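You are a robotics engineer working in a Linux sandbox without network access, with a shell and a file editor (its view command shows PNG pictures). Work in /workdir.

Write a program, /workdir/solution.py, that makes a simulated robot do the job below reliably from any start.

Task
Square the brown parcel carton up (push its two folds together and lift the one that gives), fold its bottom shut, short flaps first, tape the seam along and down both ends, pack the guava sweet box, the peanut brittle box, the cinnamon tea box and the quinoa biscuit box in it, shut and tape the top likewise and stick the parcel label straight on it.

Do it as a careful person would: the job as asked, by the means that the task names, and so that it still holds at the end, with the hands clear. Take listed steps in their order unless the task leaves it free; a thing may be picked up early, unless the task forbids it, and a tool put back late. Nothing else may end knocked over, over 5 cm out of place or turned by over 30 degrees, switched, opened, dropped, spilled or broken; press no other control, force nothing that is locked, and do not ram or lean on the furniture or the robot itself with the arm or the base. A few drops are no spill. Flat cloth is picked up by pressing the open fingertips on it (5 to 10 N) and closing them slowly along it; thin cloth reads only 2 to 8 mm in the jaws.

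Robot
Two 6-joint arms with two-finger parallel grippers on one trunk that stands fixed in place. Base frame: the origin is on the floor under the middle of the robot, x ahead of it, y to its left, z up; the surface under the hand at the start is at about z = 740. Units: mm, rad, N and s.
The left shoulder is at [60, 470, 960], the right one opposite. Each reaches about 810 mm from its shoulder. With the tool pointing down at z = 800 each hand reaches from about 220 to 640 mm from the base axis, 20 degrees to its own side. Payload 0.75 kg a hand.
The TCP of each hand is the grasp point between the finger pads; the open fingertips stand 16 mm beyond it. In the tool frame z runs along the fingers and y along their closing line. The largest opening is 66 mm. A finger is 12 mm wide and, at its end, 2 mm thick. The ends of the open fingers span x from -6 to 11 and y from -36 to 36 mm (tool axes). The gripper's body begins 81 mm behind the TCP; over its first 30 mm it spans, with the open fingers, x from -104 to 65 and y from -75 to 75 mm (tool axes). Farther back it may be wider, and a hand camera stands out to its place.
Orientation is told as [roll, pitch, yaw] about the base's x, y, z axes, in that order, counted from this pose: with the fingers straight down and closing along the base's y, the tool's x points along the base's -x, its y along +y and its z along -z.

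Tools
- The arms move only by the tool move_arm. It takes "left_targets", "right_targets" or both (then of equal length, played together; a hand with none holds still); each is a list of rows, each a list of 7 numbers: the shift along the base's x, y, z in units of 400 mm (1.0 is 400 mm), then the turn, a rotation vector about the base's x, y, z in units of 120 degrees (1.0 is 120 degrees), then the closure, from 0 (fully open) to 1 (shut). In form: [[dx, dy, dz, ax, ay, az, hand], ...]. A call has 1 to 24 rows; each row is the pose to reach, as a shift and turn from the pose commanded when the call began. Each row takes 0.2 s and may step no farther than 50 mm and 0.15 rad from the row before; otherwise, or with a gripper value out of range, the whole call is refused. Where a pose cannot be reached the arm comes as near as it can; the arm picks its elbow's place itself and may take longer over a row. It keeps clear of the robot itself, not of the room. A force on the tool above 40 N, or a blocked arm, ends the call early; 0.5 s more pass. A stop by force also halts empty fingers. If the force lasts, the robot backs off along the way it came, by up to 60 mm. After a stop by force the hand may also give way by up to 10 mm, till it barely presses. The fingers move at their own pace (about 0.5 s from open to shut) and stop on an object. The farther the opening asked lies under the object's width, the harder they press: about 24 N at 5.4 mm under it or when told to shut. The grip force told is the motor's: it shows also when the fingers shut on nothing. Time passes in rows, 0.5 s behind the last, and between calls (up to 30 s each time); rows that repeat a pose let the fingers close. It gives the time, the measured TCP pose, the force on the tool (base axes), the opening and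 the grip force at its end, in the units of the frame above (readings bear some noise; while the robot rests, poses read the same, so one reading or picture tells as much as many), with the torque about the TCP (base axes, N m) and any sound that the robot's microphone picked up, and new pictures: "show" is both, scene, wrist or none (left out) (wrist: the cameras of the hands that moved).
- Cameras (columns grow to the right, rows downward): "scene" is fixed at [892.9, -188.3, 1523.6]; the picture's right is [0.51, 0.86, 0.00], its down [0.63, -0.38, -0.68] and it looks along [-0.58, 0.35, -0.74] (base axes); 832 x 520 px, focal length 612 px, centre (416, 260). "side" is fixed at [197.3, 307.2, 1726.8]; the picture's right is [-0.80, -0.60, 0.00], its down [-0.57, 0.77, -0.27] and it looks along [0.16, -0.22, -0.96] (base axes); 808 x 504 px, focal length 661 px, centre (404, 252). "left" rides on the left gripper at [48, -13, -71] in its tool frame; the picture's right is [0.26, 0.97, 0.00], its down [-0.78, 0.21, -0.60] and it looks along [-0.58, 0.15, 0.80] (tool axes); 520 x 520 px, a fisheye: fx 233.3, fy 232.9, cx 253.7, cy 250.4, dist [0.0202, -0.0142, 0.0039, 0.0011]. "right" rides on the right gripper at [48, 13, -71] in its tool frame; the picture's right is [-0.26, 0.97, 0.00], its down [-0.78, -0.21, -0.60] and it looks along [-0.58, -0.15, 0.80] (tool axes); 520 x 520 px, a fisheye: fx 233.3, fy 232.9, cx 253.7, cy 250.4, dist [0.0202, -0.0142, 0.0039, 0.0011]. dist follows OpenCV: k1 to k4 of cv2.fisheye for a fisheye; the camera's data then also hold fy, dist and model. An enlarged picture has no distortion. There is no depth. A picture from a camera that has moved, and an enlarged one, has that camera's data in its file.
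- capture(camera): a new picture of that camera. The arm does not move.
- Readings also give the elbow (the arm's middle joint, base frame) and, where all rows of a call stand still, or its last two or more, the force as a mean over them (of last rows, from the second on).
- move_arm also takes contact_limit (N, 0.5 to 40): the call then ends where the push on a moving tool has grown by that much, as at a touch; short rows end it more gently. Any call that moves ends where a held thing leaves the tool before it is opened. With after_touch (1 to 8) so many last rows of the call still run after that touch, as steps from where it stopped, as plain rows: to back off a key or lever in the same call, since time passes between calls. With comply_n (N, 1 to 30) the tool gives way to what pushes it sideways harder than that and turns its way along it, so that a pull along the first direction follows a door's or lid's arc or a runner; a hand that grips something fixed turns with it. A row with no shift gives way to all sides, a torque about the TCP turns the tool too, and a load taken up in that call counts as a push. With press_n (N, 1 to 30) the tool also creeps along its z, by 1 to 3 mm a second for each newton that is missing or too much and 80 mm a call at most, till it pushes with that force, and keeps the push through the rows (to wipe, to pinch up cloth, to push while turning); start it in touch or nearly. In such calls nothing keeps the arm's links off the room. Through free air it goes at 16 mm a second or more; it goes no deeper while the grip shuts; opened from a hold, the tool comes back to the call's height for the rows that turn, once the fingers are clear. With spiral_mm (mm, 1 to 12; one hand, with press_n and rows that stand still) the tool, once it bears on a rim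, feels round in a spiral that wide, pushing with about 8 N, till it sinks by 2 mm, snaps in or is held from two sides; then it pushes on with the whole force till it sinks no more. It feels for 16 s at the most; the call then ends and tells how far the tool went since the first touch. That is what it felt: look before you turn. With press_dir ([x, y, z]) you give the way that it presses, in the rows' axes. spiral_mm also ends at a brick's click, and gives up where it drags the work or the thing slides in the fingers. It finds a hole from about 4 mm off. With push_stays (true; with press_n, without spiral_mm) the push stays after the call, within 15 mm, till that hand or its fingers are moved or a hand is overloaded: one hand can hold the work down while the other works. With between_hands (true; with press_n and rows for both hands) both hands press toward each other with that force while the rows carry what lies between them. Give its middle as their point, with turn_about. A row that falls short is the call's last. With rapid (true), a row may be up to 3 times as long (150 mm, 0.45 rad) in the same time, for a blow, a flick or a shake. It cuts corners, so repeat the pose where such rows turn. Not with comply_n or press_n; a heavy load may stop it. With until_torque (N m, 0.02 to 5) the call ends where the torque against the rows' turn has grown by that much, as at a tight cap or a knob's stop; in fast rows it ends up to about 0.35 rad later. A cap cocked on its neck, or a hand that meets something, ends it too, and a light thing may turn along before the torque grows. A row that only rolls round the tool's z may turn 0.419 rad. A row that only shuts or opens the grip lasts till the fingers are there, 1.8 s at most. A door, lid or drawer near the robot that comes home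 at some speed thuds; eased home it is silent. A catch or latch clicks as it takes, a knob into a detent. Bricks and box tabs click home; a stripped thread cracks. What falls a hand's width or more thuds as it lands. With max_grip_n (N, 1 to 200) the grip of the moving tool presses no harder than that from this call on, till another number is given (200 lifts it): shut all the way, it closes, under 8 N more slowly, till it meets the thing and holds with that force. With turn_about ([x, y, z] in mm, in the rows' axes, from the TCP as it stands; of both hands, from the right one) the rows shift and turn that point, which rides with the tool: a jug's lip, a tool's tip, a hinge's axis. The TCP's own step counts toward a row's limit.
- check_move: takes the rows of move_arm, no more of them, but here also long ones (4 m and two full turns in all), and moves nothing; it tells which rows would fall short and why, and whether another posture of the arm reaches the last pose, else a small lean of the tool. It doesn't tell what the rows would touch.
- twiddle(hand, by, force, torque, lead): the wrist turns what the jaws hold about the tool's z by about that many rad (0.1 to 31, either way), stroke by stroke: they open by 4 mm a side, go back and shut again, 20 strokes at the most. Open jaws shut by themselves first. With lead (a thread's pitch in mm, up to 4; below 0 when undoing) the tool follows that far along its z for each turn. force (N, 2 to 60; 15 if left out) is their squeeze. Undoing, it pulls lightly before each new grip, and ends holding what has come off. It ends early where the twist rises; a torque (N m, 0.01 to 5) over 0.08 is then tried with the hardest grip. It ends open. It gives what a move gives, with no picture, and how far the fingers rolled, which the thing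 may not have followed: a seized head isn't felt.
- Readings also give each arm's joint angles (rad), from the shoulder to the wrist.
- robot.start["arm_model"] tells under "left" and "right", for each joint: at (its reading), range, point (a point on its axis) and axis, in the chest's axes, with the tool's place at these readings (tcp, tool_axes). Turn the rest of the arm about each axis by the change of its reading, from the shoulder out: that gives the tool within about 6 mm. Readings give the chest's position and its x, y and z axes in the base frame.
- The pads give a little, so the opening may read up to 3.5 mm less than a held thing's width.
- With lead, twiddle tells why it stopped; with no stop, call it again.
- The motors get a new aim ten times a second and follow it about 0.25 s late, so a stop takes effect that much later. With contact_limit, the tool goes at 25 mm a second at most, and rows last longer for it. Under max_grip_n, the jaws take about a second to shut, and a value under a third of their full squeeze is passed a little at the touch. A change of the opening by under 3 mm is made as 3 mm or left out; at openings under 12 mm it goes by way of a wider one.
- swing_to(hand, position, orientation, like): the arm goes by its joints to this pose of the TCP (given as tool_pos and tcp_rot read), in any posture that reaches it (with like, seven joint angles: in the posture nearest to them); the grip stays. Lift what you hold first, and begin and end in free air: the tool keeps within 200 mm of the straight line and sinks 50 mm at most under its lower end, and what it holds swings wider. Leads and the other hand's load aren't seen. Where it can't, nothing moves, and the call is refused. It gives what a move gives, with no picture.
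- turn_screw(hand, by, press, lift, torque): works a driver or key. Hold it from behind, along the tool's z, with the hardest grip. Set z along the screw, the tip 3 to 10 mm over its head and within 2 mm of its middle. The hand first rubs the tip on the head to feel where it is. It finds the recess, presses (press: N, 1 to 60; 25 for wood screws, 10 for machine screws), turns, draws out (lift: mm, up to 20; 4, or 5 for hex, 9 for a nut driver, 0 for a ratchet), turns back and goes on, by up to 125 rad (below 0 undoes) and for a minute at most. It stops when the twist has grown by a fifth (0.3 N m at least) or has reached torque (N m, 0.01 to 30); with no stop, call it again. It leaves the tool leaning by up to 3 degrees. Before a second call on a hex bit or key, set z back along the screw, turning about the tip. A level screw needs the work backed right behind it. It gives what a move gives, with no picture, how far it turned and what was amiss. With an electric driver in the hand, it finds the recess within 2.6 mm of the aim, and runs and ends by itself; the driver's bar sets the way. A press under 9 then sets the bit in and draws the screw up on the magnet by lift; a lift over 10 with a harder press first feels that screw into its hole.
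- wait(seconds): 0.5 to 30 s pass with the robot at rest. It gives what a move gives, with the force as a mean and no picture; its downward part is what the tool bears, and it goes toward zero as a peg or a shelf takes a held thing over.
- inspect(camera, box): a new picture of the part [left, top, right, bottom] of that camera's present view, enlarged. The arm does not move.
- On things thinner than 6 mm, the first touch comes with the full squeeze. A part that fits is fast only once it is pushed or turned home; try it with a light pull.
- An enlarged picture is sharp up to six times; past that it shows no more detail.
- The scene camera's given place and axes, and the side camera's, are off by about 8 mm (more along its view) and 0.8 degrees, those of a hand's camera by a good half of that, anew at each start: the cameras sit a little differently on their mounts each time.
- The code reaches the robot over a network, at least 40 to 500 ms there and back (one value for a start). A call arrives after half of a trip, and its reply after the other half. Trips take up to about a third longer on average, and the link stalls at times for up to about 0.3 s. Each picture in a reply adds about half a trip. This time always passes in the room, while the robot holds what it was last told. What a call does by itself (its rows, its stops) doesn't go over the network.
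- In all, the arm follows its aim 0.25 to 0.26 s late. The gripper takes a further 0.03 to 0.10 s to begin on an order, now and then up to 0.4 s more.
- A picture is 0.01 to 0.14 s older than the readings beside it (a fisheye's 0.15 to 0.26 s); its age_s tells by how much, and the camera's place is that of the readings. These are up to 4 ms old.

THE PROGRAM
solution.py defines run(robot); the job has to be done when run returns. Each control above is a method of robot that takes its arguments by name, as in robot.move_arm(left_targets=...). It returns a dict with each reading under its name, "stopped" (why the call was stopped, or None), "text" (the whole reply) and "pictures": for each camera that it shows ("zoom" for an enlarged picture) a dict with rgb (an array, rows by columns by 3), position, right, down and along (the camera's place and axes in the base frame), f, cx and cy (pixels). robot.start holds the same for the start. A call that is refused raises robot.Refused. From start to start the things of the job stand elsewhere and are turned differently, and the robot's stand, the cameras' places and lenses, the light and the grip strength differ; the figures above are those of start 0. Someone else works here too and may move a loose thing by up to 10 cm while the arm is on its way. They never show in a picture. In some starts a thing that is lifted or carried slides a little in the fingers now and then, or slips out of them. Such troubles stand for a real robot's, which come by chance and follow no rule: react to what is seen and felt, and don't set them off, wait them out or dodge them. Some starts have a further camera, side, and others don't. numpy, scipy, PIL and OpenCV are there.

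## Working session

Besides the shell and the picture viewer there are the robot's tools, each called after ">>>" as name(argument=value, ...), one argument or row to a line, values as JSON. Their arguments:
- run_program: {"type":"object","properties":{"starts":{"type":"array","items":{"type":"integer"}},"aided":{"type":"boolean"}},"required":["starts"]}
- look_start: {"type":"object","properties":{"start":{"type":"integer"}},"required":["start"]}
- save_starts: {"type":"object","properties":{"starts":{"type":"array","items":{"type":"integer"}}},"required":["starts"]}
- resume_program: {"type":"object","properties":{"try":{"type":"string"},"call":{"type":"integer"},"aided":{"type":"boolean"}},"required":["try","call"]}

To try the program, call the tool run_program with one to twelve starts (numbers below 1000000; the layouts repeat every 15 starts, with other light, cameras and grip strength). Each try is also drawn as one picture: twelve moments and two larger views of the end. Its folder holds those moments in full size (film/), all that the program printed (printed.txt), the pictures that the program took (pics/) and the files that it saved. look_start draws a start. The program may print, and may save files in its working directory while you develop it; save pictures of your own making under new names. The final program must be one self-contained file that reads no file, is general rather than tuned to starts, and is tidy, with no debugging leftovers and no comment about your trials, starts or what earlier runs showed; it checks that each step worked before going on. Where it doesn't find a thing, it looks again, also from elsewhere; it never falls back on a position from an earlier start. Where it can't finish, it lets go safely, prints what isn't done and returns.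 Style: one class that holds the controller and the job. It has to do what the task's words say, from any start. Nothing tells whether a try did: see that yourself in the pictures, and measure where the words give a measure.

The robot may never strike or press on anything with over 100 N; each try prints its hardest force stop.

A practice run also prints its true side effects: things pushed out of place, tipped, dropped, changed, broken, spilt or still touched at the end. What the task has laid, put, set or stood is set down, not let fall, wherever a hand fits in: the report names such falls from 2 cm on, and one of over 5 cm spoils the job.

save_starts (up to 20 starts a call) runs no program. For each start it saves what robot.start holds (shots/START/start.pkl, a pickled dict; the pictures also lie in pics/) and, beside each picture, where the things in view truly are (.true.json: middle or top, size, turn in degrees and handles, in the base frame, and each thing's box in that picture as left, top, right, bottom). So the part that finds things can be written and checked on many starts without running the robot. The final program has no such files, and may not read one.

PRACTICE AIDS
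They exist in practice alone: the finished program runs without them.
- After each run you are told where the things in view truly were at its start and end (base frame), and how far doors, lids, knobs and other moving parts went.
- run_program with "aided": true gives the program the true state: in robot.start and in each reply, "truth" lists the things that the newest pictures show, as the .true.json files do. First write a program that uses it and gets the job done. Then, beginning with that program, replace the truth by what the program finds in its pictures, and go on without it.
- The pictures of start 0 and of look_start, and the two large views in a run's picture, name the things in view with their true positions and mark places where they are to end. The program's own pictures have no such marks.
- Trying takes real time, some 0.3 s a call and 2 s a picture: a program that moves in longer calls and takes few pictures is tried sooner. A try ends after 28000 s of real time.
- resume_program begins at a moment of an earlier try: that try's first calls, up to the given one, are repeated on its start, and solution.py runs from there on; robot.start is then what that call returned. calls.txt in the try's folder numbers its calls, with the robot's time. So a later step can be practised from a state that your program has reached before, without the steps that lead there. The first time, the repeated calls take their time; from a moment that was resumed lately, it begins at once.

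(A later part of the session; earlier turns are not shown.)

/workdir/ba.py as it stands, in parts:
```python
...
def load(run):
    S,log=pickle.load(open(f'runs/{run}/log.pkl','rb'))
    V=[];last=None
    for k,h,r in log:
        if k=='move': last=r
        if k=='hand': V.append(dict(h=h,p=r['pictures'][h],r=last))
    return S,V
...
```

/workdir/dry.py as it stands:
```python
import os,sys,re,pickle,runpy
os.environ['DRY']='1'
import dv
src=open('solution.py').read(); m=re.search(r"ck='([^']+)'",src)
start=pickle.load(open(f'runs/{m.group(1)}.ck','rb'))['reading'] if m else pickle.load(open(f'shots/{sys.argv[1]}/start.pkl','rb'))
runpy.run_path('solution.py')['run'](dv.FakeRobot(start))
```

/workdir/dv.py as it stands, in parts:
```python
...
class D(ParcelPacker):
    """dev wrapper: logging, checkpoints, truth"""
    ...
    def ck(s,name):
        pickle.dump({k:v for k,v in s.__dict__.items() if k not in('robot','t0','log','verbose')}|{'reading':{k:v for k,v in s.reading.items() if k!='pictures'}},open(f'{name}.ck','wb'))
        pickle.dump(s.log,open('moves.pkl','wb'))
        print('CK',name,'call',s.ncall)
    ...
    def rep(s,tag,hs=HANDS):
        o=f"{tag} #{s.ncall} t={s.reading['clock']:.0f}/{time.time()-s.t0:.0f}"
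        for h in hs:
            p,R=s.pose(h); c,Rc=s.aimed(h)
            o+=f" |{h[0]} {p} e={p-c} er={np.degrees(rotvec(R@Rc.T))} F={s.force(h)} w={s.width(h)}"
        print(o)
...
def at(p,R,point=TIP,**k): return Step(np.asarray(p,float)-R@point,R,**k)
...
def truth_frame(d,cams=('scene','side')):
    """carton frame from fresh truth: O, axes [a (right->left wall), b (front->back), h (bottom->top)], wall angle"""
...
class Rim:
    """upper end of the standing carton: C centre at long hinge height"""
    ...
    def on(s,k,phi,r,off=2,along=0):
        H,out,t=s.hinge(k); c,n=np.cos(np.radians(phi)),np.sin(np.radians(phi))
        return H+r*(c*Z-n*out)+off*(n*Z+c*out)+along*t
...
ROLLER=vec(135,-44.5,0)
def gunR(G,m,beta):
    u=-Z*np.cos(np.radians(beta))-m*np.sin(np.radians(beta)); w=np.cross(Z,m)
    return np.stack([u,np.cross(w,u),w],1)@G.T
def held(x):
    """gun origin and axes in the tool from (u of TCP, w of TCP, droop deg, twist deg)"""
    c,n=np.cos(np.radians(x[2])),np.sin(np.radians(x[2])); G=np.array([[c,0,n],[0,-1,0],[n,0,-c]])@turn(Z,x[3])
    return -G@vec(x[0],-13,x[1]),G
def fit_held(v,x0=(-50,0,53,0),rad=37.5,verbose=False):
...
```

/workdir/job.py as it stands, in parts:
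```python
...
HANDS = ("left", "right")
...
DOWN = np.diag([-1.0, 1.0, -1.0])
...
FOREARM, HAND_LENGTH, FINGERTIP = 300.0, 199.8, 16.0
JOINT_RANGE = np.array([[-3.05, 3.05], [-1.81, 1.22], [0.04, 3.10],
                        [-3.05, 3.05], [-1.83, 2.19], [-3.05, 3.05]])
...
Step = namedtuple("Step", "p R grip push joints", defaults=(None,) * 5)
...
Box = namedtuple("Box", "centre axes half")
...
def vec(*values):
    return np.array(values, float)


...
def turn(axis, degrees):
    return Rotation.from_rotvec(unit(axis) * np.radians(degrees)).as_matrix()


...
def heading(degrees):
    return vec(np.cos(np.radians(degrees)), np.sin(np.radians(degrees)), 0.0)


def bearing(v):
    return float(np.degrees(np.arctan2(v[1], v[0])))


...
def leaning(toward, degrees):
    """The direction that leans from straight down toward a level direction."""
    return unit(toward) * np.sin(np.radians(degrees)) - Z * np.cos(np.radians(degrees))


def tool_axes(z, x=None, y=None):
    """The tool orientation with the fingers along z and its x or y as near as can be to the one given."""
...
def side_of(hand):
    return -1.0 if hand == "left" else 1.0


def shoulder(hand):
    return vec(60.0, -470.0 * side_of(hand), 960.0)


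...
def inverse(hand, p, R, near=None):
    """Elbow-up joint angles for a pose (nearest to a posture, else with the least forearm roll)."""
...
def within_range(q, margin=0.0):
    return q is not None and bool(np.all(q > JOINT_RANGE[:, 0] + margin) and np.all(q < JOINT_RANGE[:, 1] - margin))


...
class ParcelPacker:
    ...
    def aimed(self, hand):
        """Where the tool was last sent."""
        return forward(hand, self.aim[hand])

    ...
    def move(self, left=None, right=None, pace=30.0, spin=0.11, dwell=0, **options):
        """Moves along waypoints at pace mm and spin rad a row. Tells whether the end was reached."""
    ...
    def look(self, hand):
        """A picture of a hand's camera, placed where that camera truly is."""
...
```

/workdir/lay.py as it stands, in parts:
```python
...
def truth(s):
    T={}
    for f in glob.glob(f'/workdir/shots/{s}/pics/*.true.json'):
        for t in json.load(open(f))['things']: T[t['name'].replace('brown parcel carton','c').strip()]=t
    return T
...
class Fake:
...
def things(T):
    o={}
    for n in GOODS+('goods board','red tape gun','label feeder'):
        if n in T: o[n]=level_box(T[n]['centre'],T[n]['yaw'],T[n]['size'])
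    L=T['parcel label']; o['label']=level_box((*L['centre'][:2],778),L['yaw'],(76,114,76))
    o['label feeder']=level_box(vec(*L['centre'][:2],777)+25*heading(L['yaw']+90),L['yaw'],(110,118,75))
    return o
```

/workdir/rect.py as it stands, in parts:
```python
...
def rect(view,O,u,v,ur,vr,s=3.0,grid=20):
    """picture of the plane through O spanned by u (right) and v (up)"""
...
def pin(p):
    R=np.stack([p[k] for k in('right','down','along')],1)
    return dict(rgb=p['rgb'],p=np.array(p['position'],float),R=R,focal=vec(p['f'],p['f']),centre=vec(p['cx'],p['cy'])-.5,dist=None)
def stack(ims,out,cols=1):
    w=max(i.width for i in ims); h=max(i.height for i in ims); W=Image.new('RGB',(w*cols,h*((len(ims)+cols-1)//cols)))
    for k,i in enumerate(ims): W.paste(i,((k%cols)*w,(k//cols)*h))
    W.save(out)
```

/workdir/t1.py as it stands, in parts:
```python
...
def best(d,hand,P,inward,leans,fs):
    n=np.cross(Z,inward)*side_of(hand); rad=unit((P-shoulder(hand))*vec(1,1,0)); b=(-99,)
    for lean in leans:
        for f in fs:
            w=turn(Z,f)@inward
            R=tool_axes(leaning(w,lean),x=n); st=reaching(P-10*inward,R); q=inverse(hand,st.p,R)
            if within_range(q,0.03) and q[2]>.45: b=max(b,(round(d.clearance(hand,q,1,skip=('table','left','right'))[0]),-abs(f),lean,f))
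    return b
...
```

>>> resume_program(
  try="038_start11",
  call=259,
  aided=true,
)

```text
start 11: the program ran to its end; ended at 489 s after 22 calls; force stops 0; side effects: parcel front bottom is still touched; parcel gun is still touched; picture: runs/039_start11/film.png
truly, at the start (base frame, mm): brown parcel carton middle [372.0, 294.0, 742.0], turned -88.0 degrees; guava sweet box middle [328.0, -54.0, 768.0], turned -89.0 degrees; brown parcel carton inside top [328.0, 292.0, 818.0], turned -88.0 degrees; peanut brittle box middle [331.0, -166.0, 766.0], turned -89.0 degrees; cinnamon tea box middle [414.0, -52.0, 769.0], turned -89.0 degrees; quinoa biscuit box middle [417.0, -164.0, 767.0], turned -89.0 degrees; parcel label middle [533.0, -31.0, 815.0], turned -110.0 degrees; brown parcel carton left top flap middle [456.0, 332.0, 748.0], turned to 0.0 degrees (shut 90.0, open 0.0); brown parcel carton left wall middle [371.0, 329.0, 748.0], turned to 2.0 degrees (shut 90.0, open 0.0); brown parcel carton front top flap middle [461.0, 297.0, 742.0], turned to 0.0 degrees (shut 90.0, open 0.0); goods board middle [373.0, -109.0, 744.0], turned -89.0 degrees; brown parcel carton left bottom flap middle [286.0, 326.0, 748.0], turned to 0.0 degrees (shut 90.0, open 0.0); brown parcel carton back bottom flap middle [289.0, 141.0, 751.0], turned to 0.0 degrees (shut 90.0, open 0.0); brown parcel carton front bottom flap middle [283.0, 291.0, 742.0], turned to 0.0 degrees (shut 90.0, open 0.0); brown parcel carton back wall middle [378.0, 144.0, 751.0], turned to 178.0 degrees (shut 90.0, open 0.0); brown parcel carton back top flap middle [466.0, 147.0, 751.0], turned to 0.0 degrees (shut 90.0, open 0.0)
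truly, at the end (base frame, mm): brown parcel carton middle [359.0, 201.0, 866.0], turned -88.0 degrees; guava sweet box middle [328.0, -54.0, 768.0], turned -89.0 degrees; brown parcel carton inside top [436.0, 203.0, 911.0], turned -88.0 degrees; peanut brittle box middle [331.0, -166.0, 766.0], turned -89.0 degrees; cinnamon tea box middle [414.0, -52.0, 769.0], turned -89.0 degrees; quinoa biscuit box middle [417.0, -164.0, 767.0], turned -89.0 degrees; parcel label middle [533.0, -31.0, 815.0], turned -110.0 degrees; brown parcel carton right bottom flap middle [439.0, 129.0, 913.0], turned to 90.0 degrees (shut 90.0, open 0.0); brown parcel carton front bottom flap middle [398.0, 202.0, 917.0], turned to 90.3 degrees (shut 90.0, open 0.0); red tape gun middle [431.0, 358.0, 1175.0], turned -93.0 degrees; brown parcel carton right wall middle [440.0, 91.0, 866.0], turned to 89.7 degrees (shut 90.0, open 0.0); brown parcel carton back bottom flap middle [475.0, 204.0, 917.0], turned to 90.3 degrees (shut 90.0, open 0.0); brown parcel carton left bottom flap middle [434.0, 276.0, 913.0], turned to 90.0 degrees (shut 90.0, open 0.0); brown parcel carton front top flap middle [360.0, 201.0, 778.0], turned to 0.2 degrees (shut 90.0, open 0.0); brown parcel carton back wall middle [513.0, 205.0, 866.0], turned to 90.3 degrees (shut 90.0, open 0.0); brown parcel carton right top flap middle [440.0, 91.0, 782.0], turned to -0.0 degrees (shut 90.0, open 0.0)
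truly, parts that move: brown parcel carton left top flap turns from 90 (shut) to 0 (open) degrees: 0 at the start, 0 to 0 on the way, 0 at the end; brown parcel carton left wall turns from 90 (shut) to 0 (open) degrees: 2 at the start, 2 to 89.7 on the way, 89.7 at the end; brown parcel carton front top flap turns from 90 (shut) to 0 (open) degrees: 0 at the start, -2 to 1.2 on the way, 0.2 at the end; brown parcel carton left bottom flap turns from 90 (shut) to 0 (open) degrees: 0 at the start, 0 to 90 on the way, 90 at the end; brown parcel carton back bottom flap turns from 90 (shut) to 0 (open) degrees: 0 at the start, 0 to 90.3 on the way, 90.3 at the end; brown parcel carton front bottom flap turns from 90 (shut) to 0 (open) degrees: 0 at the start, 0 to 90.3 on the way, 90.3 at the end; brown parcel carton back wall turns from 90 (shut) to 0 (open) degrees: 178 at the start, 90.3 to 178 on the way, 90.3 at the end; brown parcel carton back top flap turns from 90 (shut) to 0 (open) degrees: 0 at the start, 0 to 0 on the way, 0 at the end
   frame [436.2 203.  866.3] a 91.8 h [  -0.1   -0.1 -100. ] wall 89.7 n 9 res 1.2
[-58.5  -3.   54.8   0.3]
  sound 263 heard: rip
b55 264 [ 6.8 -1.1 14.3] beta 56
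  sound 266 heard: rip
  sound 267 heard: rip
b67 267 [57.4 -1.  13. ] beta 68
  sound 270 heard: snap
b78 270 [89.3  0.6 12.7] beta 78
  sound 273 heard: rip
b10 274 [17.9  0.7 13.9] beta 10
  sound 275 heard: snap, rip
  sound 276 heard: snap, rip
rev0 276 [82.2  0.7 14.1] beta 20
  sound 277 heard: rip, rip
rev 277 [ 4.4  2.1 14.1] beta 20
  sound 279 heard: snap, rip
fast0 279 [-60.    0.3  14.2] beta 20
  sound 280 heard: rip, rip
fast 280 [78.1 -1.  14.1] beta 20
  sound 281 heard: snap
up 281 [152.9  -1.  107.7] beta 19
```

```bash
cd /workdir
for r in 013 014 018 021 022 023 027 028; do echo "=== $r"; tail -n +3 runs/${r}_start11/solution.py; done
```

```text
=== 013
def run(robot):
    d=D(robot); d.cached()
    c=vec(*d.T['c']['centre']); e=heading(d.T['c']['yaw']); n=np.cross(Z,e)   # e: from A to C
    A=c-110*e; C=c+260*e; A[2]=743; C[2]=751
    RL=tool_axes(leaning(e,45),x=-n); RR=tool_axes(leaning(-e,28),x=-n)
    d.move(at(A-15*e+80*Z,RL,grip=1,joints=True),at(C+10*e+80*Z,RR,grip=1,joints=True))
    d.move(at(A-8*e+8*Z,RL),at(C+8*e+8*Z,RR),dwell=2)
    d.move(at(A-6*e,RL),at(C+6*e,RR),dwell=3,pace=5)
    def show(k):
        d.rep(k); print('   tips',tipof(d,'left')-A,tipof(d,'right')-C)
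        zoomh(d,k+'l','left',tipof(d,'left'),45); zoomh(d,k+'r','right',tipof(d,'right'),45); d.see(k,cams=['side'])
    show('a0')
    d.move(at(A-2*e,RL,push=3*e),at(C+2*e,RR,push=-3*e),dwell=3,pace=2); show('a1'); d.ck('touch')
    for i,(F,up) in enumerate([(6,2),(8,10),(12,10),(16,10),(20,10),(25,10),(30,10)]):
        u=unit(C+up*Z-A)
        ok=d.move(at(A-2*e,RL,push=F*u),at(C+2*e+up*Z,RR,push=-F*u),dwell=3,pace=3); show(f'b{i}')
        if not ok or d.T['c left wall']['now']>8: break
    d.ck('end')
=== 014
def run(robot):
    d=D(robot,ck='013_start11/end')
    for h in HANDS: d.push[h]=d.push[h]*0.6
    c=vec(*d.T['c']['centre']); e=heading(d.T['c']['yaw']); n=np.cross(Z,e)   # e: from A to C
    A=c-110*e; B=c+110*e; A[2]=743; B[2]=744
    RL=d.aimed('left')[1]
    def show(k):
        d.rep(k); print('   tips',tipof(d,'left')-A,tipof(d,'right')-B); d.see(k,c+50*Z,300,cams=['side'])
    for th,F in [(15,8),(25,6),(35,5),(45,4),(55,3),(65,3),(75,2),(85,2),(90,2),(97,2)]:
        C=B+150*(e*np.cos(np.radians(th))+Z*np.sin(np.radians(th)))+2*e+2*Z; u=unit(C-A)
        RR=tool_axes(leaning(-e,28+th*0.42),x=-n)
        ok=d.move(Step(push=F*e),at(C,RR,push=-F*u),dwell=2,pace=8)
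        if th in(25,45,65,90,97): show(f'c{th}')
        if th==90: d.ck('t90')
    d.move(Step(push=0*e),at(C+30*e,RR,push=0*e),dwell=2,pace=5); show('rel30')
    d.move(Step(push=0*e),at(C+60*e+40*Z,RR,push=0*e),dwell=2,pace=8); show('rel60')
    d.call('wait',seconds=10); show('wait')
    d.ck('end')
=== 018
def run(robot):
    d=D(robot,ck='014_start11/t90')
    c=vec(*d.T['c']['centre']); e=heading(d.T['c']['yaw']); n=np.cross(Z,e)   # e: from A to C
    A=c-110*e; B=c+110*e; A[2]=743; B[2]=744
    RL=d.aimed('left')[1]; RR=d.aimed('right')[1]; C=tipof(d,'right'); A0=tipof(d,'left')
    def show(k):
        d.rep(k); print('   tips',tipof(d,'left')-B,tipof(d,'right')-B); d.see(k,c+80*Z,250,cams=['scene'])
    def go(th,F):
        a=np.radians(th-90); P=B+turn(n,th-90)@(A0-B); u=unit(C-P)
        return d.move(at(P,RL,push=F*u),at(C,RR,push=-F*u),dwell=1,pace=8)
    for th in (90,100,110,120,130,140):
        go(th,6)
        if th in(100,120,140): show(f'o{th}')
    for th,F in ((130,5),(120,4),(110,3),(100,3),(90,2)): go(th,F)
    show('back')
    d.move(at(A0-20*e,RL,push=0*e),at(C+30*e,RR,push=0*e),pace=6,dwell=2); show('rel')
    d.ck('end')
=== 021
def show(d,k,P):
    d.rep(k,['left']); d.see(k,P,230,cams=['scene'])
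def run(robot):
    d=D(robot,ck='018_start11/end')
    d.move(Step(d.aimed('left')[0]+vec(0,40,150)),Step(d.aimed('right')[0]+vec(-40,-100,60)))
    d.move(right=Step(vec(300,-150,1000),DOWN,joints=True))
    O,F,th=truth_frame(d); a,b,h=F.T
    d.things['carton']=Box(O,F,vec(122,80,127))
    P=O+(75*np.sin(np.radians(th))+2)*b-75*np.cos(np.radians(th))*a-(126.5-55)*h
    z=turn(Z,25)@h
    R=tool_axes(z,y=b)
    d.travel('left',at(P-75*z+22*Z,R,grip=0))
    d.move([at(P-30*z+22*Z,R),at(P,R)],pace=15,dwell=2); d.move(Step(grip=1),dwell=4); show(d,'pinch',O)
    d.ck('pinch')
    p0,R0=d.aimed('left')
    def carry(O2,F2):
        M=F2@F.T; return Step(O2+M@(p0-O),M@R0)
    G=np.stack([Y,X,Z*-1],1); G[:,1]=np.cross(G[:,2],G[:,0]); goal=vec(420,280,866.5)
    w=rotvec(G@F.T)
    d.move(carry(O+25*Z,F),pace=10,dwell=3); show(d,'lift',O)
    d.move([carry(O*(1-f)+goal*f+Z*(25+50*np.sin(np.pi*f)**.7),from_rotvec(w*f)@F) for f in(.15,.3,.5,.7,.85,.999)],pace=20,dwell=3)
    show(d,'hang',goal); truth_frame(d)
    d.move(carry(goal-2*Z,G),pace=5,dwell=3); show(d,'set',goal)
    d.move(Step(grip=0.6),dwell=3); d.move(Step(d.aimed('left')[0]-90*d.aimed('left')[1][:,2])); 
    O,F,th=truth_frame(d); show(d,'free',goal); d.ck('stand')
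    a=unit(F[:,0]*vec(1,1,0)); b=np.cross(a,Z)   # a: to the left, b: away from the robot
    for s in (1,-1):
        H=O*vec(1,1,0)+s*112*a+913.5*Z; inw=-s*a
        R=tool_axes(-Z,x=-b)
        def pt(phi,r,off=4): return H+(r*np.cos(np.radians(phi))+off*np.sin(np.radians(phi)))*Z+(r*np.sin(np.radians(phi))-off*np.cos(np.radians(phi)))*inw+10*b
        d.move([at(pt(0,110,25),R,grip=1),at(pt(0,68,14),R)],pace=25,dwell=1)
        d.move([at(pt(p,r),R) for p,r in((5,64),(20,58),(35,54),(50,50),(70,47),(90,45))],pace=6,dwell=1); show(d,f'f{s}_90',goal)
        d.move([at(pt(p,r,2),R) for p,r in((105,45),(120,45),(135,45),(142,45))],pace=6,dwell=2); show(d,f'f{s}_135',goal)
        d.move([at(pt(90,45),R),at(pt(90,45)+90*Z,R)],pace=15,dwell=1); O,F,th=truth_frame(d); show(d,f'f{s}_free',goal)
        a=unit(F[:,0]*vec(1,1,0)); b=np.cross(a,Z)
    d.ck('short')
=== 022
def show(d,k,P):
    d.rep(k); d.see(k,P,200,cams=['scene'])
def run(robot):
    d=D(robot,ck='021_start11/stand'); d.things.pop('carton')
    O,F,th=truth_frame(d); r=Rim(O,F); d.things.update(r.boxes())
    O2=O-85*r.a; r2=Rim(O2,F)
    arc=((0,64),(10,62),(20,58),(35,54),(50,50),(70,47),(90,45))
    Rs={}
    for h in HANDS:
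        sub=arc[::3]
        Rs[h]=choose(d,h,[r2.on(h,p,x,4) for p,x in sub],[r2.boxes(left=p,right=p) for p,x in sub],ok=lambda R:R[:,2]@r2.hinge(h)[1]<-.3)
    for k in r.boxes(): d.things.pop(k)
    d.things['carton']=Box(O,F,vec(122,80,127))
    d.travel('left',at(r.on('left',0,64,30),Rs['left'],grip=1))
    d.travel('right',at(r2.on('right',0,64,10),Rs['right'],grip=1))
    d.things.pop('carton')
    d.move(at(r2.on('left',0,64,4),Rs['left']),at(r2.on('right',0,64,4),Rs['right']),pace=8,dwell=2); show(d,'a0',r2.C); d.ck('a0')
    for p,x in arc[1:]:
        d.move(*(at(r2.on(h,p,x,4),Rs[h],push=-2*r2.normal(h,p)) for h in HANDS),pace=6,dwell=2); show(d,f'a{p}',r2.C)
    d.ck('a90')
    d.move(*([at(r2.on(h,50,50,4),Rs[h],push=0*Z),at(r2.on(h,30,80,30),Rs[h])] for h in HANDS),pace=10,dwell=2); show(d,'rel',r2.C); truth_frame(d)
    d.ck('rel')
=== 023
def show(d,k,P):
    d.rep(k); d.see(k,P,200,cams=['scene'])
def run(robot):
    d=D(robot,ck='022_start11/rel')
    d.move(right=Step(d.aimed('right')[0]+vec(-60,-140,30)))
    for k in HANDS:
        O,F,th=truth_frame(d); r=Rim(O,F); r.ang.update(left=47,right=53)
        arc=((45,56),(70,50),(90,46),(110,44),(125,44),(137,44))
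        R=choose(d,'left',[r.on(k,p,x,3) for p,x in arc[::2]+arc[-1:]],[r.boxes(**{k:p}) for p,x in arc[::2]+arc[-1:]],leans=(0,10,20))
        d.things.update(r.boxes()); d.travel('left',at(r.on(k,45,56,3)+50*Z,R)); [d.things.pop(n) for n in r.boxes()]
        d.move([at(r.on(k,45,56,3)+8*Z,R)]+[at(r.on(k,p,x,2),R,push=-3*Z) for p,x in arc],pace=8,dwell=2); show(d,k+'135',r.C)
        d.move([at(r.on(k,p,44,2),R,push=0*Z) for p in (115,90)]+[at(r.on(k,90,44,2)+100*Z,R)],pace=15,dwell=1); show(d,k+'free',r.C)
    O,F,th=truth_frame(d); r=Rim(O,F); r.ang.update(left=90,right=90); d.ck('short')
    arc=((0,64),(10,62),(20,58),(35,54),(50,52),(70,50),(90,50))
    job={'left':('far',25),'right':('near',45)}; Rs={}
    for h,(k,al) in job.items():
        sub=arc[::3]
        Rs[h]=choose(d,h,[r.on(k,p,x,4,al) for p,x in sub],[r.boxes(far=p,near=p) for p,x in sub],ok=lambda R:R[:,2]@r.hinge(k)[1]<-.15 and R[:,2]@r.a*side_of(h)>.3)
    d.things.update(r.boxes())
    for h,(k,al) in job.items(): d.travel(h,at(r.on(k,0,64,14,al),Rs[h],grip=1))
    for p,x in arc:
        d.move(*(at(r.on(k,p,x,4,al),Rs[h],push=-2*r.normal(k,p)) for h,(k,al) in job.items()),pace=6,dwell=2); show(d,f'a{p}',r.C)
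        print('   gap',d.clearance('left',d.aim['left'],skip=list(d.things)))
    d.ck('a90')
    d.call('wait',seconds=20)
    d.move(*([at(r.on(k,50,52,4,al),Rs[h],push=0*Z),at(r.on(k,30,80,30,al),Rs[h])] for h,(k,al) in job.items()),pace=10,dwell=2); show(d,'rel',r.C); truth_frame(d)
    d.ck('rel')
=== 027
def show(d,k,P,pic=True):
    d.rep(k)
    if pic: d.see(k,P,200,cams=['scene'])
def run(robot):
    d=D(robot,ck='023_start11/short')
    O,F,th=truth_frame(d); r=Rim(O,F); r.ang.update(left=74,right=74)
    arc=((0,62),(10,61),(20,60),(30,58),(45,56),(60,54),(75,52),(90,50)); al=62
    RR=choose(d,'right',[r.on('near',p,x,4,al) for p,x in arc[::2]+arc[-1:]],[r.boxes(near=p) for p,x in arc[::2]+arc[-1:]],ok=lambda R:R[:,2]@r.b>.3 and R[:,2]@r.a>.4)
    R=tool_axes(leaning(r.b,6),x=-r.b); W=r.C+46*r.b
    d.things.update(r.boxes())
    d.travel('left',at(W-110*R[:,2],R,grip=0))
    d.move([at(W-30*R[:,2],R)],dwell=1)
    d.move(at(W-6*Z,R,push=-1*Z),pace=5,dwell=2); show(d,'wedge',r.C)
    d.travel('right',at(r.on('near',0,60,16,al),RR,grip=1))
    for (p,x),f in zip(arc,(2,6,7,6,5,4,3,3)):
        n=r.normal('near',p)
        d.move(Step(push=f*n*vec(1,1,0)-1*Z),at(r.on('near',p,x,3,al),RR,push=-f*n),pace=6,dwell=1); show(d,f'n{p}',r.C,p in(30,60,90))
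    d.move(right=Step(push=-10*Z),dwell=2)
    d.move(Step(grip=0.3),dwell=2); d.move(at(W-110*R[:,2],R,push=0*Z),pace=15); show(d,'out',r.C); 
    O,F,th=truth_frame(d); r=Rim(O,F); r.ang.update(left=90,right=90,near=90); d.ck('near')
    al2=-15
    RL=choose(d,'left',[r.on('far',p,x,4,al2) for p,x in arc[::2]+arc[-1:]],[r.boxes(far=p) for p,x in arc[::2]+arc[-1:]],ok=lambda R:R[:,2]@r.b<-.15 and R[:,2]@r.a<-.2)
    d.things.update(r.boxes()); d.travel('left',at(r.on('far',0,60,16,al2),RL,grip=1))
    for (p,x),f in zip(arc,(2,6,7,6,5,4,3,3)):
        n=r.normal('far',p)
        d.move(at(r.on('far',p,x,3,al2),RL,push=-f*n-2*Z),Step(push=f*n*vec(1,1,0)*.7-10*Z),pace=6,dwell=1); show(d,f'f{p}',r.C,p in(20,45,90))
    d.ck('far')
    d.move(*([at(r.on(k,50,52,4,a),R_,push=0*Z),at(r.on(k,45,70,40,a),R_)] for k,a,R_ in(('far',al2,RL),('near',al,RR))),pace=10,dwell=2); show(d,'rel',r.C); truth_frame(d)
    d.ck('rel')
=== 028
def show(d,k,P,pic=True):
    d.rep(k)
    if pic: d.see(k,P,200,cams=['scene'])
def run(robot):
    d=D(robot,ck='027_start11/near')
    O,F,th=truth_frame(d); r=Rim(O,F); r.ang.update(left=90,right=90,near=90)
    arc=((0,62),(10,61),(20,60),(30,58),(45,56),(60,54),(75,52),(90,50)); al=62; RR=d.aimed('right')[1]
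    al2=-15
    RL=choose(d,'left',[r.on('far',p,x,4,al2) for p,x in arc[::2]+arc[-1:]],[r.boxes(far=p) for p,x in arc[::2]+arc[-1:]],ok=lambda R:R[:,2]@r.b<-.3 and R[:,2]@r.a<-.1)
    d.move([at(r.on('far',0,115,-20,al2),RL,grip=1),at(r.on('far',0,110,16,al2),RL),at(r.on('far',0,62,14,al2),RL)])
    for (p,x),f in zip(arc,(2,6,7,6,5,4,3,3)):
        n=r.normal('far',p)
        d.move(at(r.on('far',p,x,3,al2),RL,push=-f*n-1*Z),Step(push=f*n*vec(1,1,0)*.7-10*Z),pace=6,dwell=1); show(d,f'f{p}',r.C,p in(20,45,90))
    d.ck('far')
    d.move(*([at(r.on(k,50,52,4,a),R_,push=0*Z),at(r.on(k,45,70,40,a),R_)] for k,a,R_ in(('far',al2,RL),('near',al,RR))),pace=10,dwell=2); show(d,'rel',r.C)
    O,F,th=truth_frame(d); r=Rim(O,F); r.ang.update(left=90,right=90,near=50,far=50)
    for k in r.boxes(): d.things.pop(k,0)
    d.things['carton']=Box(O-12*F[:,2]*-1*0,F,vec(116,80,127))
    d.move(Step(d.aimed('left')[0]+vec(0,40,50)),Step(d.aimed('right')[0]+vec(-10,-50,30)))
    g=d.T['red tape gun']; u=heading(g['yaw']); v=np.cross(Z,u); G=vec(*g['centre']); P=G-50*u-13*v
    R=tool_axes(leaning(u,42),x=u)
    d.travel('left',Step(P+80*Z,R,grip=0.2)); d.move(Step(P,R),pace=12,dwell=2); show(d,'gun',P)
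    d.move(Step(grip=1),dwell=4); d.move(Step(P+60*Z,R,push=3.5*Z),pace=10,dwell=2); show(d,'lift',P)
    d.gsign=1; c,Gt=gun_in_tool(d); print(c,Gt*100); d.r=r.__dict__
    d.ck('gun')
```

```bash
cd /workdir; cat > t2.py <<'EOF'
from dv import *
c,G=held((-57.5,-2,52.5,0)); roller=c+G@ROLLER
def mg(h,st):
    q=inverse(h,st.p,st.R)
    w=605.8-np.linalg.norm(st.p-HAND_LENGTH*st.R[:,2]-shoulder(h))
    if q is None: return min(w,0)
    return min(w,np.minimum(q-JOINT_RANGE[:,0],JOINT_RANGE[:,1]-q)[:5].min()*200)
class R_(Rim):
    def __init__(s,C,br): s.C=C; s.a=heading(br); s.b=np.cross(s.a,Z)
for ztop in (917,843):
  out=[]
  for x in range(340,461,20):
   for y in range(160,321,20):
    for br in range(55,96,5):
        r=R_(vec(x,y,ztop),br); m=r.a; top=r.C+2*Z
        rw=min(mg('left',at(top-a*m-z*Z,gunR(G,m,b),roller)) for a,z,b in((136,58,-28),(126,0,-28),(112,-14,0)))
        lw=min(mg('left',at(top+126*m-z*Z,gunR(G,m,96),roller)) for z in(0,58))
        def rt(P,lean,way): return mg('right',at(P,tool_axes(leaning(way,lean),x=-Z)))
        near=max(min(rt(r.on('near',p,q,o,62),45,w) for p,q,o in((0,62,16),(45,56,3),(90,50,3))) for w in(r.a+r.b*.6,r.a+r.b))
        hold=rt(top-88*m+50*Z,52,m)
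        short=rt(r.on('right',90,45),40,m)
        far=mg('left',at(r.on('far',0,110,16,-15),tool_axes(leaning(-r.a-r.b,25),x=-Z)))
        over=mg('left',at(r.on('right',45,56)+30*Z,DOWN))
        v=[rw,lw,near,hold,short,far,over]; out.append((min(v),x,y,br,*np.round(v)))
  out.sort(reverse=True); print(ztop,'rw lw near hold short far over')
  for o in out[:10]: print(np.array(o))
EOF
python3 t2.py
```

```text
917 rw lw near hold short far over
[ 16.5 340.  200.   70.   16.   79.   28.  114.   69.   20.  117. ]
[ 15.2 340.  220.   75.   15.   78.   26.   94.   49.   36.  126. ]
[ 14.6 340.  240.   80.   15.   77.   22.   71.   27.   50.  134. ]
[ 12.1 360.  220.   75.   12.   80.   23.   85.   40.   20.  114. ]
[ 10.7 360.  240.   80.   11.   80.   19.   62.   19.   34.  122. ]
[  9.3 340.  200.   65.   36.   70.    9.  114.   69.   14.  121. ]
[  8.6 340.  220.   70.   34.   73.    9.   96.   51.   29.  130. ]
[  6.7 340.  240.   75.   33.   73.    7.   76.   31.   44.  139. ]
[  6.4 360.  220.   70.   32.   72.    6.   88.   43.   14.  119. ]
[  6.1 380.  240.   80.    6.   82.   16.   52.    9.   18.  110. ]
843 rw lw near hold short far over
[ 40.9 340.  220.   75.   43.   41.   43.  109.   60.   66.  158. ]
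[ 38.3 340.  240.   80.   42.   44.   40.   86.   38.   81.  167. ]
[ 37.6 360.  220.   75.   40.   38.   41.  100.   52.   49.  146. ]
[ 36.4 340.  200.   70.   44.   36.   45.  130.   80.   50.  148. ]
[ 32.6 380.  220.   75.   36.   34.   37.   91.   42.   33.  133. ]
[ 32.1 360.  200.   70.   42.   32.   43.  122.   72.   34.  137. ]
[ 30.3 340.  180.   65.   47.   30.   46.  141.   99.   33.  138. ]
[ 29.4 360.  240.   80.   38.   42.   37.   77.   29.   64.  155. ]
[ 26.5 340.  200.   65.   65.   27.   27.  130.   81.   43.  154. ]
[ 25.8 340.  220.   70.   63.   34.   26.  112.   62.   59.  163. ]
```

```bash
cd /workdir; python3 - <<'EOF'
s=open('t2.py').read()
s=s.replace("range(340,461,20)","(400,425)").replace("range(160,321,20)","range(160,321,10)").replace("range(55,96,5)","range(66,96,3)")
s=s.replace("gunR(G,m,b),roller)) for a,z,b in((136,58,-28),(126,0,-28),(112,-14,0)))","turn(m,-sk)@gunR(G,m,b),roller)) for a,z,b,sk in((136,58,-28,SK),(126,0,-28,SK),(112,-14,0,0)))")
s=s.replace(",45,w) for p,q,o",",57,w) for p,q,o").replace("(r.a+r.b*.6,r.a+r.b)","(r.a+r.b*.4,r.a+r.b*.6)").replace("50*Z,52,m","50*Z,58,m").replace("45),40,m","45),55,m").replace("(-r.a-r.b,25)","(-r.a-r.b*.4,25)")
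s=s.replace("for ztop in (917,843):","for ztop,SK in ((917,0),(917,8),(917,-8),(843,0)):").replace("for o in out[:10]: print(np.array(o))","for x in(400,425):\n   for o in [o for o in out if o[1]==x][:3]: print(np.array(o))")
open('t2.py','w').write(s)
EOF
python3 t2.py; ls v | head -50
```

```text
917 rw lw near hold short far over
[ 27.7 400.  250.   75.   30.   65.   33.   58.   40.   28.  108. ]
[ 26.2 400.  260.   78.   26.   70.   32.   45.   28.   35.  111. ]
[ 24. 400. 250.  72.  43.  58.  25.  61.  43.  24. 111.]
[ 13.6 425.  260.   78.   19.   63.   23.   32.   15.   14.   94. ]
[ 10.5 425.  250.   78.   10.   66.   33.   40.   23.   11.   89. ]
[  9.8 425.  260.   75.   32.   55.   18.   37.   19.   10.   97. ]
917 rw lw near hold short far over
[ 31.5 400.  250.   78.   42.   73.   41.   54.   36.   32.  105. ]
[ 29.2 400.  250.   81.   29.   79.   45.   48.   32.   36.  102. ]
[ 28.3 400.  240.   78.   34.   75.   51.   62.   45.   28.   99. ]
[ 14.6 425.  250.   81.   23.   73.   35.   35.   18.   15.   86. ]
[ 13.6 425.  260.   78.   45.   63.   23.   32.   15.   14.   94. ]
[ 11.6 425.  240.   81.   14.   75.   44.   43.   27.   12.   80. ]
917 rw lw near hold short far over
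[ 17. 400. 240.  69.  18.  51.  24.  72.  53.  17. 109.]
[ 15. 400. 260.  72.  23.  55.  15.  52.  34.  27. 117.]
[ 15. 400. 250.  72.  15.  58.  25.  61.  43.  24. 111.]
[  8.7 425.  270.   75.   12.   52.    9.   29.   11.   13.  103. ]
[  6.4 425.  260.   72.   16.   46.   10.   40.   22.    6.  100. ]
[  3.6 425.  260.   75.    4.   55.   18.   37.   19.   10.   97. ]
843 rw lw near hold short far over
[ 32.9 400.  250.   81.   33.   35.   55.   60.   38.   66.  133. ]
[ 31.7 400.  240.   78.   37.   32.   61.   74.   51.   58.  130. ]
[ 29.9 400.  250.   78.   46.   30.   52.   66.   42.   62.  136. ]
[ 25.9 425.  240.   78.   29.   26.   52.   60.   37.   36.  112. ]
[ 24.1 425.  250.   81.   25.   30.   44.   46.   24.   44.  115. ]
[ 24. 425. 250.  78.  38.  24.  43.  52.  29.  40. 119.]
a.png
b.png
m0.png
m1.png
m2.png
top.png
```

```bash
cd /workdir; cat rect.py lay.py mont.py | head -90
```

```text
from job import *
from PIL import Image, ImageDraw
def rect(view,O,u,v,ur,vr,s=3.0,grid=20):
    """picture of the plane through O spanned by u (right) and v (up)"""
    a=np.arange(ur[0],ur[1],1/s); b=np.arange(vr[1],vr[0],-1/s)
    P=O+a[None,:,None]*u+b[:,None,None]*v
    px=project(view,P).astype(np.float32)
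    im=cv2.remap(view['rgb'],px[...,0],px[...,1],cv2.INTER_CUBIC)
    im=Image.fromarray(im); d=ImageDraw.Draw(im)
    if grid:
        for x in np.arange(np.ceil(ur[0]/grid)*grid,ur[1],grid):
            for y in np.arange(np.ceil(vr[0]/grid)*grid,vr[1],grid):
                X_,Y_=(x-ur[0])*s,(vr[1]-y)*s; d.line([X_-2,Y_,X_+2,Y_],fill=(0,255,255)); d.line([X_,Y_-2,X_,Y_+2],fill=(0,255,255))
            d.text(((x-ur[0])*s-6,2),'%d'%x,fill=(0,255,255))
        for y in np.arange(np.ceil(vr[0]/grid)*grid,vr[1],grid): d.text((2,(vr[1]-y)*s-5),'%d'%y,fill=(0,255,255))
    return im
def pin(p):
    R=np.stack([p[k] for k in('right','down','along')],1)
    return dict(rgb=p['rgb'],p=np.array(p['position'],float),R=R,focal=vec(p['f'],p['f']),centre=vec(p['cx'],p['cy'])-.5,dist=None)
def stack(ims,out,cols=1):
    w=max(i.width for i in ims); h=max(i.height for i in ims); W=Image.new('RGB',(w*cols,h*((len(ims)+cols-1)//cols)))
    for k,i in enumerate(ims): W.paste(i,((k%cols)*w,(k//cols)*h))
    W.save(out)
import json,glob,pickle
from job import *
np.set_printoptions(precision=1,suppress=True,linewidth=220)
GOODS=('guava sweet box','peanut brittle box','cinnamon tea box','quinoa biscuit box')
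def truth(s):
    T={}
    for f in glob.glob(f'/workdir/shots/{s}/pics/*.true.json'):
        for t in json.load(open(f))['things']: T[t['name'].replace('brown parcel carton','c').strip()]=t
    return T
def flat(T):
    i=T['c inside']; e=heading(i['yaw']); c=vec(*i['top'])+44.5*np.cross(Z,e); c[2]=742
    return c-110*e,e
class Fake:
    def __init__(s,k): s.start=pickle.load(open(f'/workdir/shots/{k}/start.pkl','rb'))
def things(T):
    o={}
    for n in GOODS+('goods board','red tape gun','label feeder'):
        if n in T: o[n]=level_box(T[n]['centre'],T[n]['yaw'],T[n]['size'])
    L=T['parcel label']; o['label']=level_box((*L['centre'][:2],778),L['yaw'],(76,114,76))
    o['label feeder']=level_box(vec(*L['centre'][:2],777)+25*heading(L['yaw']+90),L['yaw'],(110,118,75))
    return o
import sys
from PIL import Image, ImageDraw
def mont(out, files, cols=2, w=None):
    ims=[Image.open(f).convert('RGB') for f in files]
    if w: ims=[i.resize((w,int(i.height*w/i.width)),Image.LANCZOS) for i in ims]
    cw=max(i.width for i in ims); ch=max(i.height for i in ims)
    rows=(len(ims)+cols-1)//cols
    W=Image.new('RGB',(cw*cols,ch*rows))
    d=ImageDraw.Draw(W)
    for j,im in enumerate(ims):
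        W.paste(im,((j%cols)*cw,(j//cols)*ch))
        d.text(((j%cols)*cw+3,(j//cols)*ch+3),files[j].split('/')[-1],fill=(255,255,0))
    W.save(out)
if __name__=='__main__':
    mont(sys.argv[1], sys.argv[4:], int(sys.argv[2]), int(sys.argv[3]) or None)
```

```bash
cd /workdir; cat > t3.py <<'EOF'
from rect import *; from lay import *
ims=[]
for s in range(15):
    st=Fake(s).start; best=None
    for c in ('side','scene'):
        if c in st['pictures']:
            v=pin(st['pictures'][c]); im=rect(v,vec(0,0,740),-Y,X,(-760,440),(150,760),s=.43,grid=0)
            if best is None or v['p'][2]-abs(v['p'][0]-500)>best[0]: best=(v['p'][2]-abs(v['p'][0]-500),im)
    im=best[1]; d=ImageDraw.Draw(im); f=lambda p:((760-p[1])*.43,(760-p[0])*.43)
    a=heading(77); b=np.cross(a,Z); C=vec(405,255,0)
    d.line([f(C+i*114*a+j*79*b) for i,j in((1,1),(1,-1),(-1,-1),(-1,1),(1,1))],fill=(0,255,0)); d.text((3,3),str(s),fill=(255,255,0))
    for x in (200,300): d.line([f((x,760)),f((x,730))],fill=(0,255,255))
    ims.append(im)
stack(ims,'v/a.png',3)
EOF
python3 t3.py
```

```text
(no output)
```

View /workdir/v/a.png

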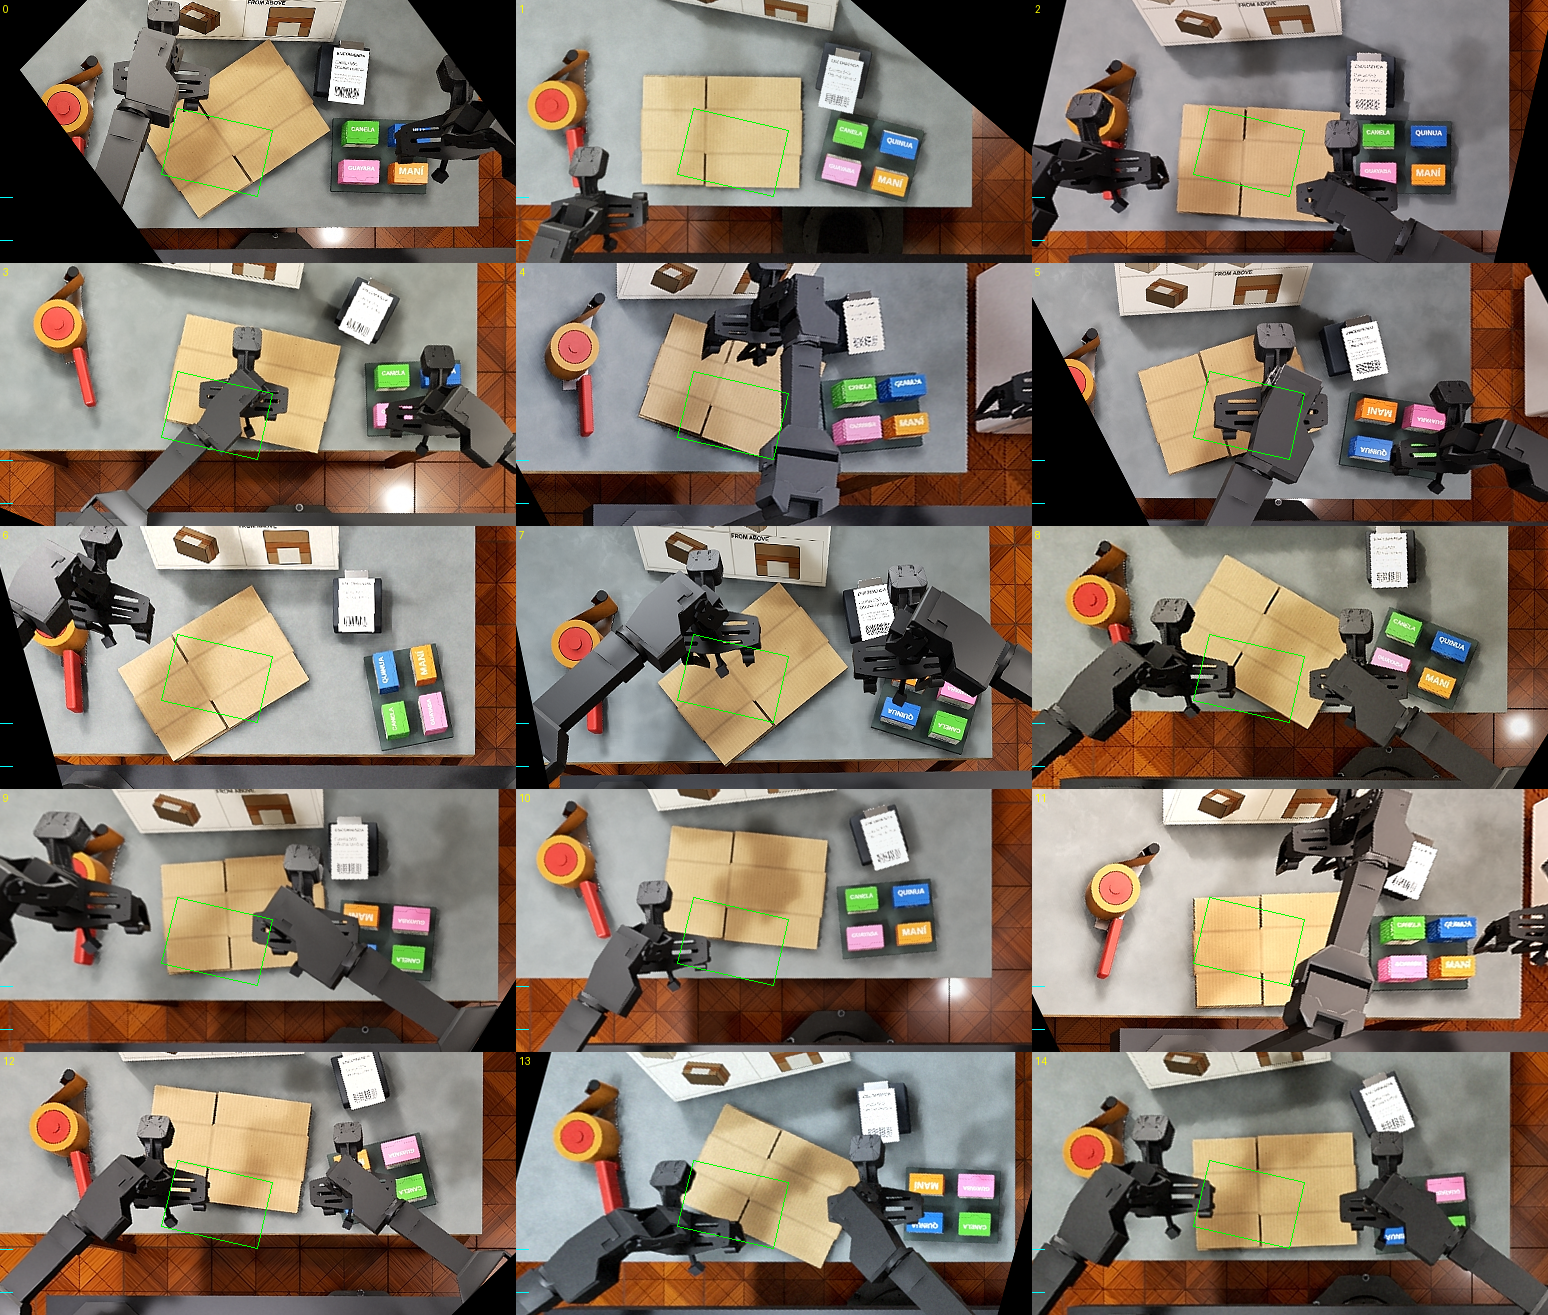

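```bash
cd /workdir
cat > solution.py <<'EOF'
import sys; sys.path.insert(0,'/workdir')
from dv import *
def run(robot):
    d=D(robot,ck='038_start11/off'); O,F,th=truth_frame(d); r=Rim(O,F)
    d.things['carton']=Box(O+38*F[:,2],F,vec(116,80,90))
    p,R=d.aimed('right'); d.move(right=[Step(p+15*Z,push=0*Z),Step(p+60*Z-60*r.a)],pace=10)
    x0=fit_held(d.look('left'),(-57.5,-2,52.5,0)); print(x0)
    g=pickle.load(open('/workdir/runs/028_start11/gun.ck','rb')); import lay; g=lay.truth(11)['red tape gun']
    u=heading(g['yaw']); v=np.cross(Z,u); P=vec(*g['centre'])+x0[0]*u-13*v
    R=tool_axes(leaning(u,43),x=u)
    d.move(Step(P+130*Z,R,joints=True)); d.move(Step(P+35*Z,R),pace=15); d.move(Step(P+1*Z,R,push=0*Z),pace=5,dwell=2); d.rep('gun down',['left'])
    d.move(Step(grip=.3),dwell=3); d.move(Step(P+90*Z,R),pace=15); d.ck('gunback')
    # hug
    def pair(O,a,up,lam,gap=0,f=0,grip=None):
        out=[]
        for h in HANDS:
            n=a*side_of(h); z=n*np.cos(np.radians(lam))-up*np.sin(np.radians(lam))
            out.append(at(O-n*(114+gap),tool_axes(z,x=up),push=f*n,grip=grip))
        return out
    goal=vec(415,258,792.5); a2=heading(78)
    def way(s):
        W=[pair(O+40*Z,r.a,Z,25,f=4)]
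        for t in np.linspace(0,1,13)[1:]:
            a=turn(Z,t*(78-bearing(r.a)))@r.a; c=O*(1-t)+goal*t; c[2]=906 if t<.8 else 906-(t-.8)*400
            W.append(pair(c,a,turn(a,s*180*t)@Z,25*np.cos(np.pi*t),f=4))
        return W
    for s in (1,-1):
        for i,h in enumerate(HANDS):
            q=None; Q=[]
            for w in way(s): q=inverse(h,w[i].p,w[i].R,q); Q.append(q if q is not None else np.full(6,9))
            print(s,h,Q[0],Q[6],Q[-1],[int(within_range(q)) for q in Q])
EOF
python3 dry.py
```

```text
   frame [435.8 203.  866.3] a 92.1 h [  -0.4    0.  -100. ] wall 89.7 n 12 res 3.3
[-57.5  -2.   52.5   0. ]Traceback (most recent call last):
  File "/workdir/dry.py", line 6, in <module>
    runpy.run_path('solution.py')['run'](dv.FakeRobot(start))
    ~~~~~~~~~~~~~~~~~~~~~~~~~~~~~~~~~~~~^^^^^^^^^^^^^^^^^^^^^
  File "solution.py", line 8, in run
    g=pickle.load(open('/workdir/runs/028_start11/gun.ck','rb')); import lay; g=lay.truth(11)['red tape gun']
                                                                                ~~~~~~~~~~~~~^^^^^^^^^^^^^^^^
KeyError: 'red tape gun'
```

```bash
cd /workdir; grep -o "red tape gun[^;]*" runs/02[0-7]_start11/printed.txt | head -2; python3 - <<'EOF'
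import pickle,dv
for n in ('021_start11/stand','023_start11/short','027_start11/near','028_start11/gun'):
    T=pickle.load(open(f'runs/{n}.ck','rb'))['T']; print(n,T.get('red tape gun'))
EOF
grep gun runs/028_start11/printed.txt | head -3
```

```text
021_start11/stand {'name': 'red tape gun', 'centre': [458.0, 601.0, 769.0], 'size': [307.0, 125.0, 58.0], 'yaw': -14.0, 'tilt': 0, 'foot_top_z': [740.0, 798.0], 'handles': [[363.0, 607.0, 769.0]]}
023_start11/short {'name': 'red tape gun', 'centre': [458.0, 601.0, 769.0], 'size': [307.0, 125.0, 58.0], 'yaw': -14.0, 'tilt': 0, 'foot_top_z': [740.0, 798.0], 'handles': [[363.0, 607.0, 769.0]]}
027_start11/near {'name': 'red tape gun', 'centre': [458.0, 601.0, 769.0], 'size': [307.0, 125.0, 58.0], 'yaw': -14.0, 'tilt': 0, 'foot_top_z': [740.0, 798.0], 'handles': [[363.0, 607.0, 769.0]]}
028_start11/gun {'name': 'red tape gun', 'centre': [457.0, 608.0, 816.0], 'size': [307.0, 125.0, 58.0], 'yaw': -13.0, 'tilt': 12, 'foot_top_z': [754.0, 878.0], 'handles': [[364.0, 612.0, 836.0]]}
gun #178 t=256/47 |l [407.6 601.3 769.1] e=[1.3 0.9 0.1] er=[ 0.1 -0.1 -0.2] F=[-2.9 -2.4  2.9] w=52.6 |r [ 363.2   79.1 1035.3] e=[-0.5 -1.2 -3.3] er=[0. 0. 0.] F=[ 1.6  3.7 -0.1] w=0.0
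gun: wall 90/90 bottom L87,R87,F52,B48 top L0,R-0,F0,B1 c [358.0, 201.0, 866.0] -88.0 90 in [435.0, 204.0, 911.0] -88.0
CK gun call 182
```

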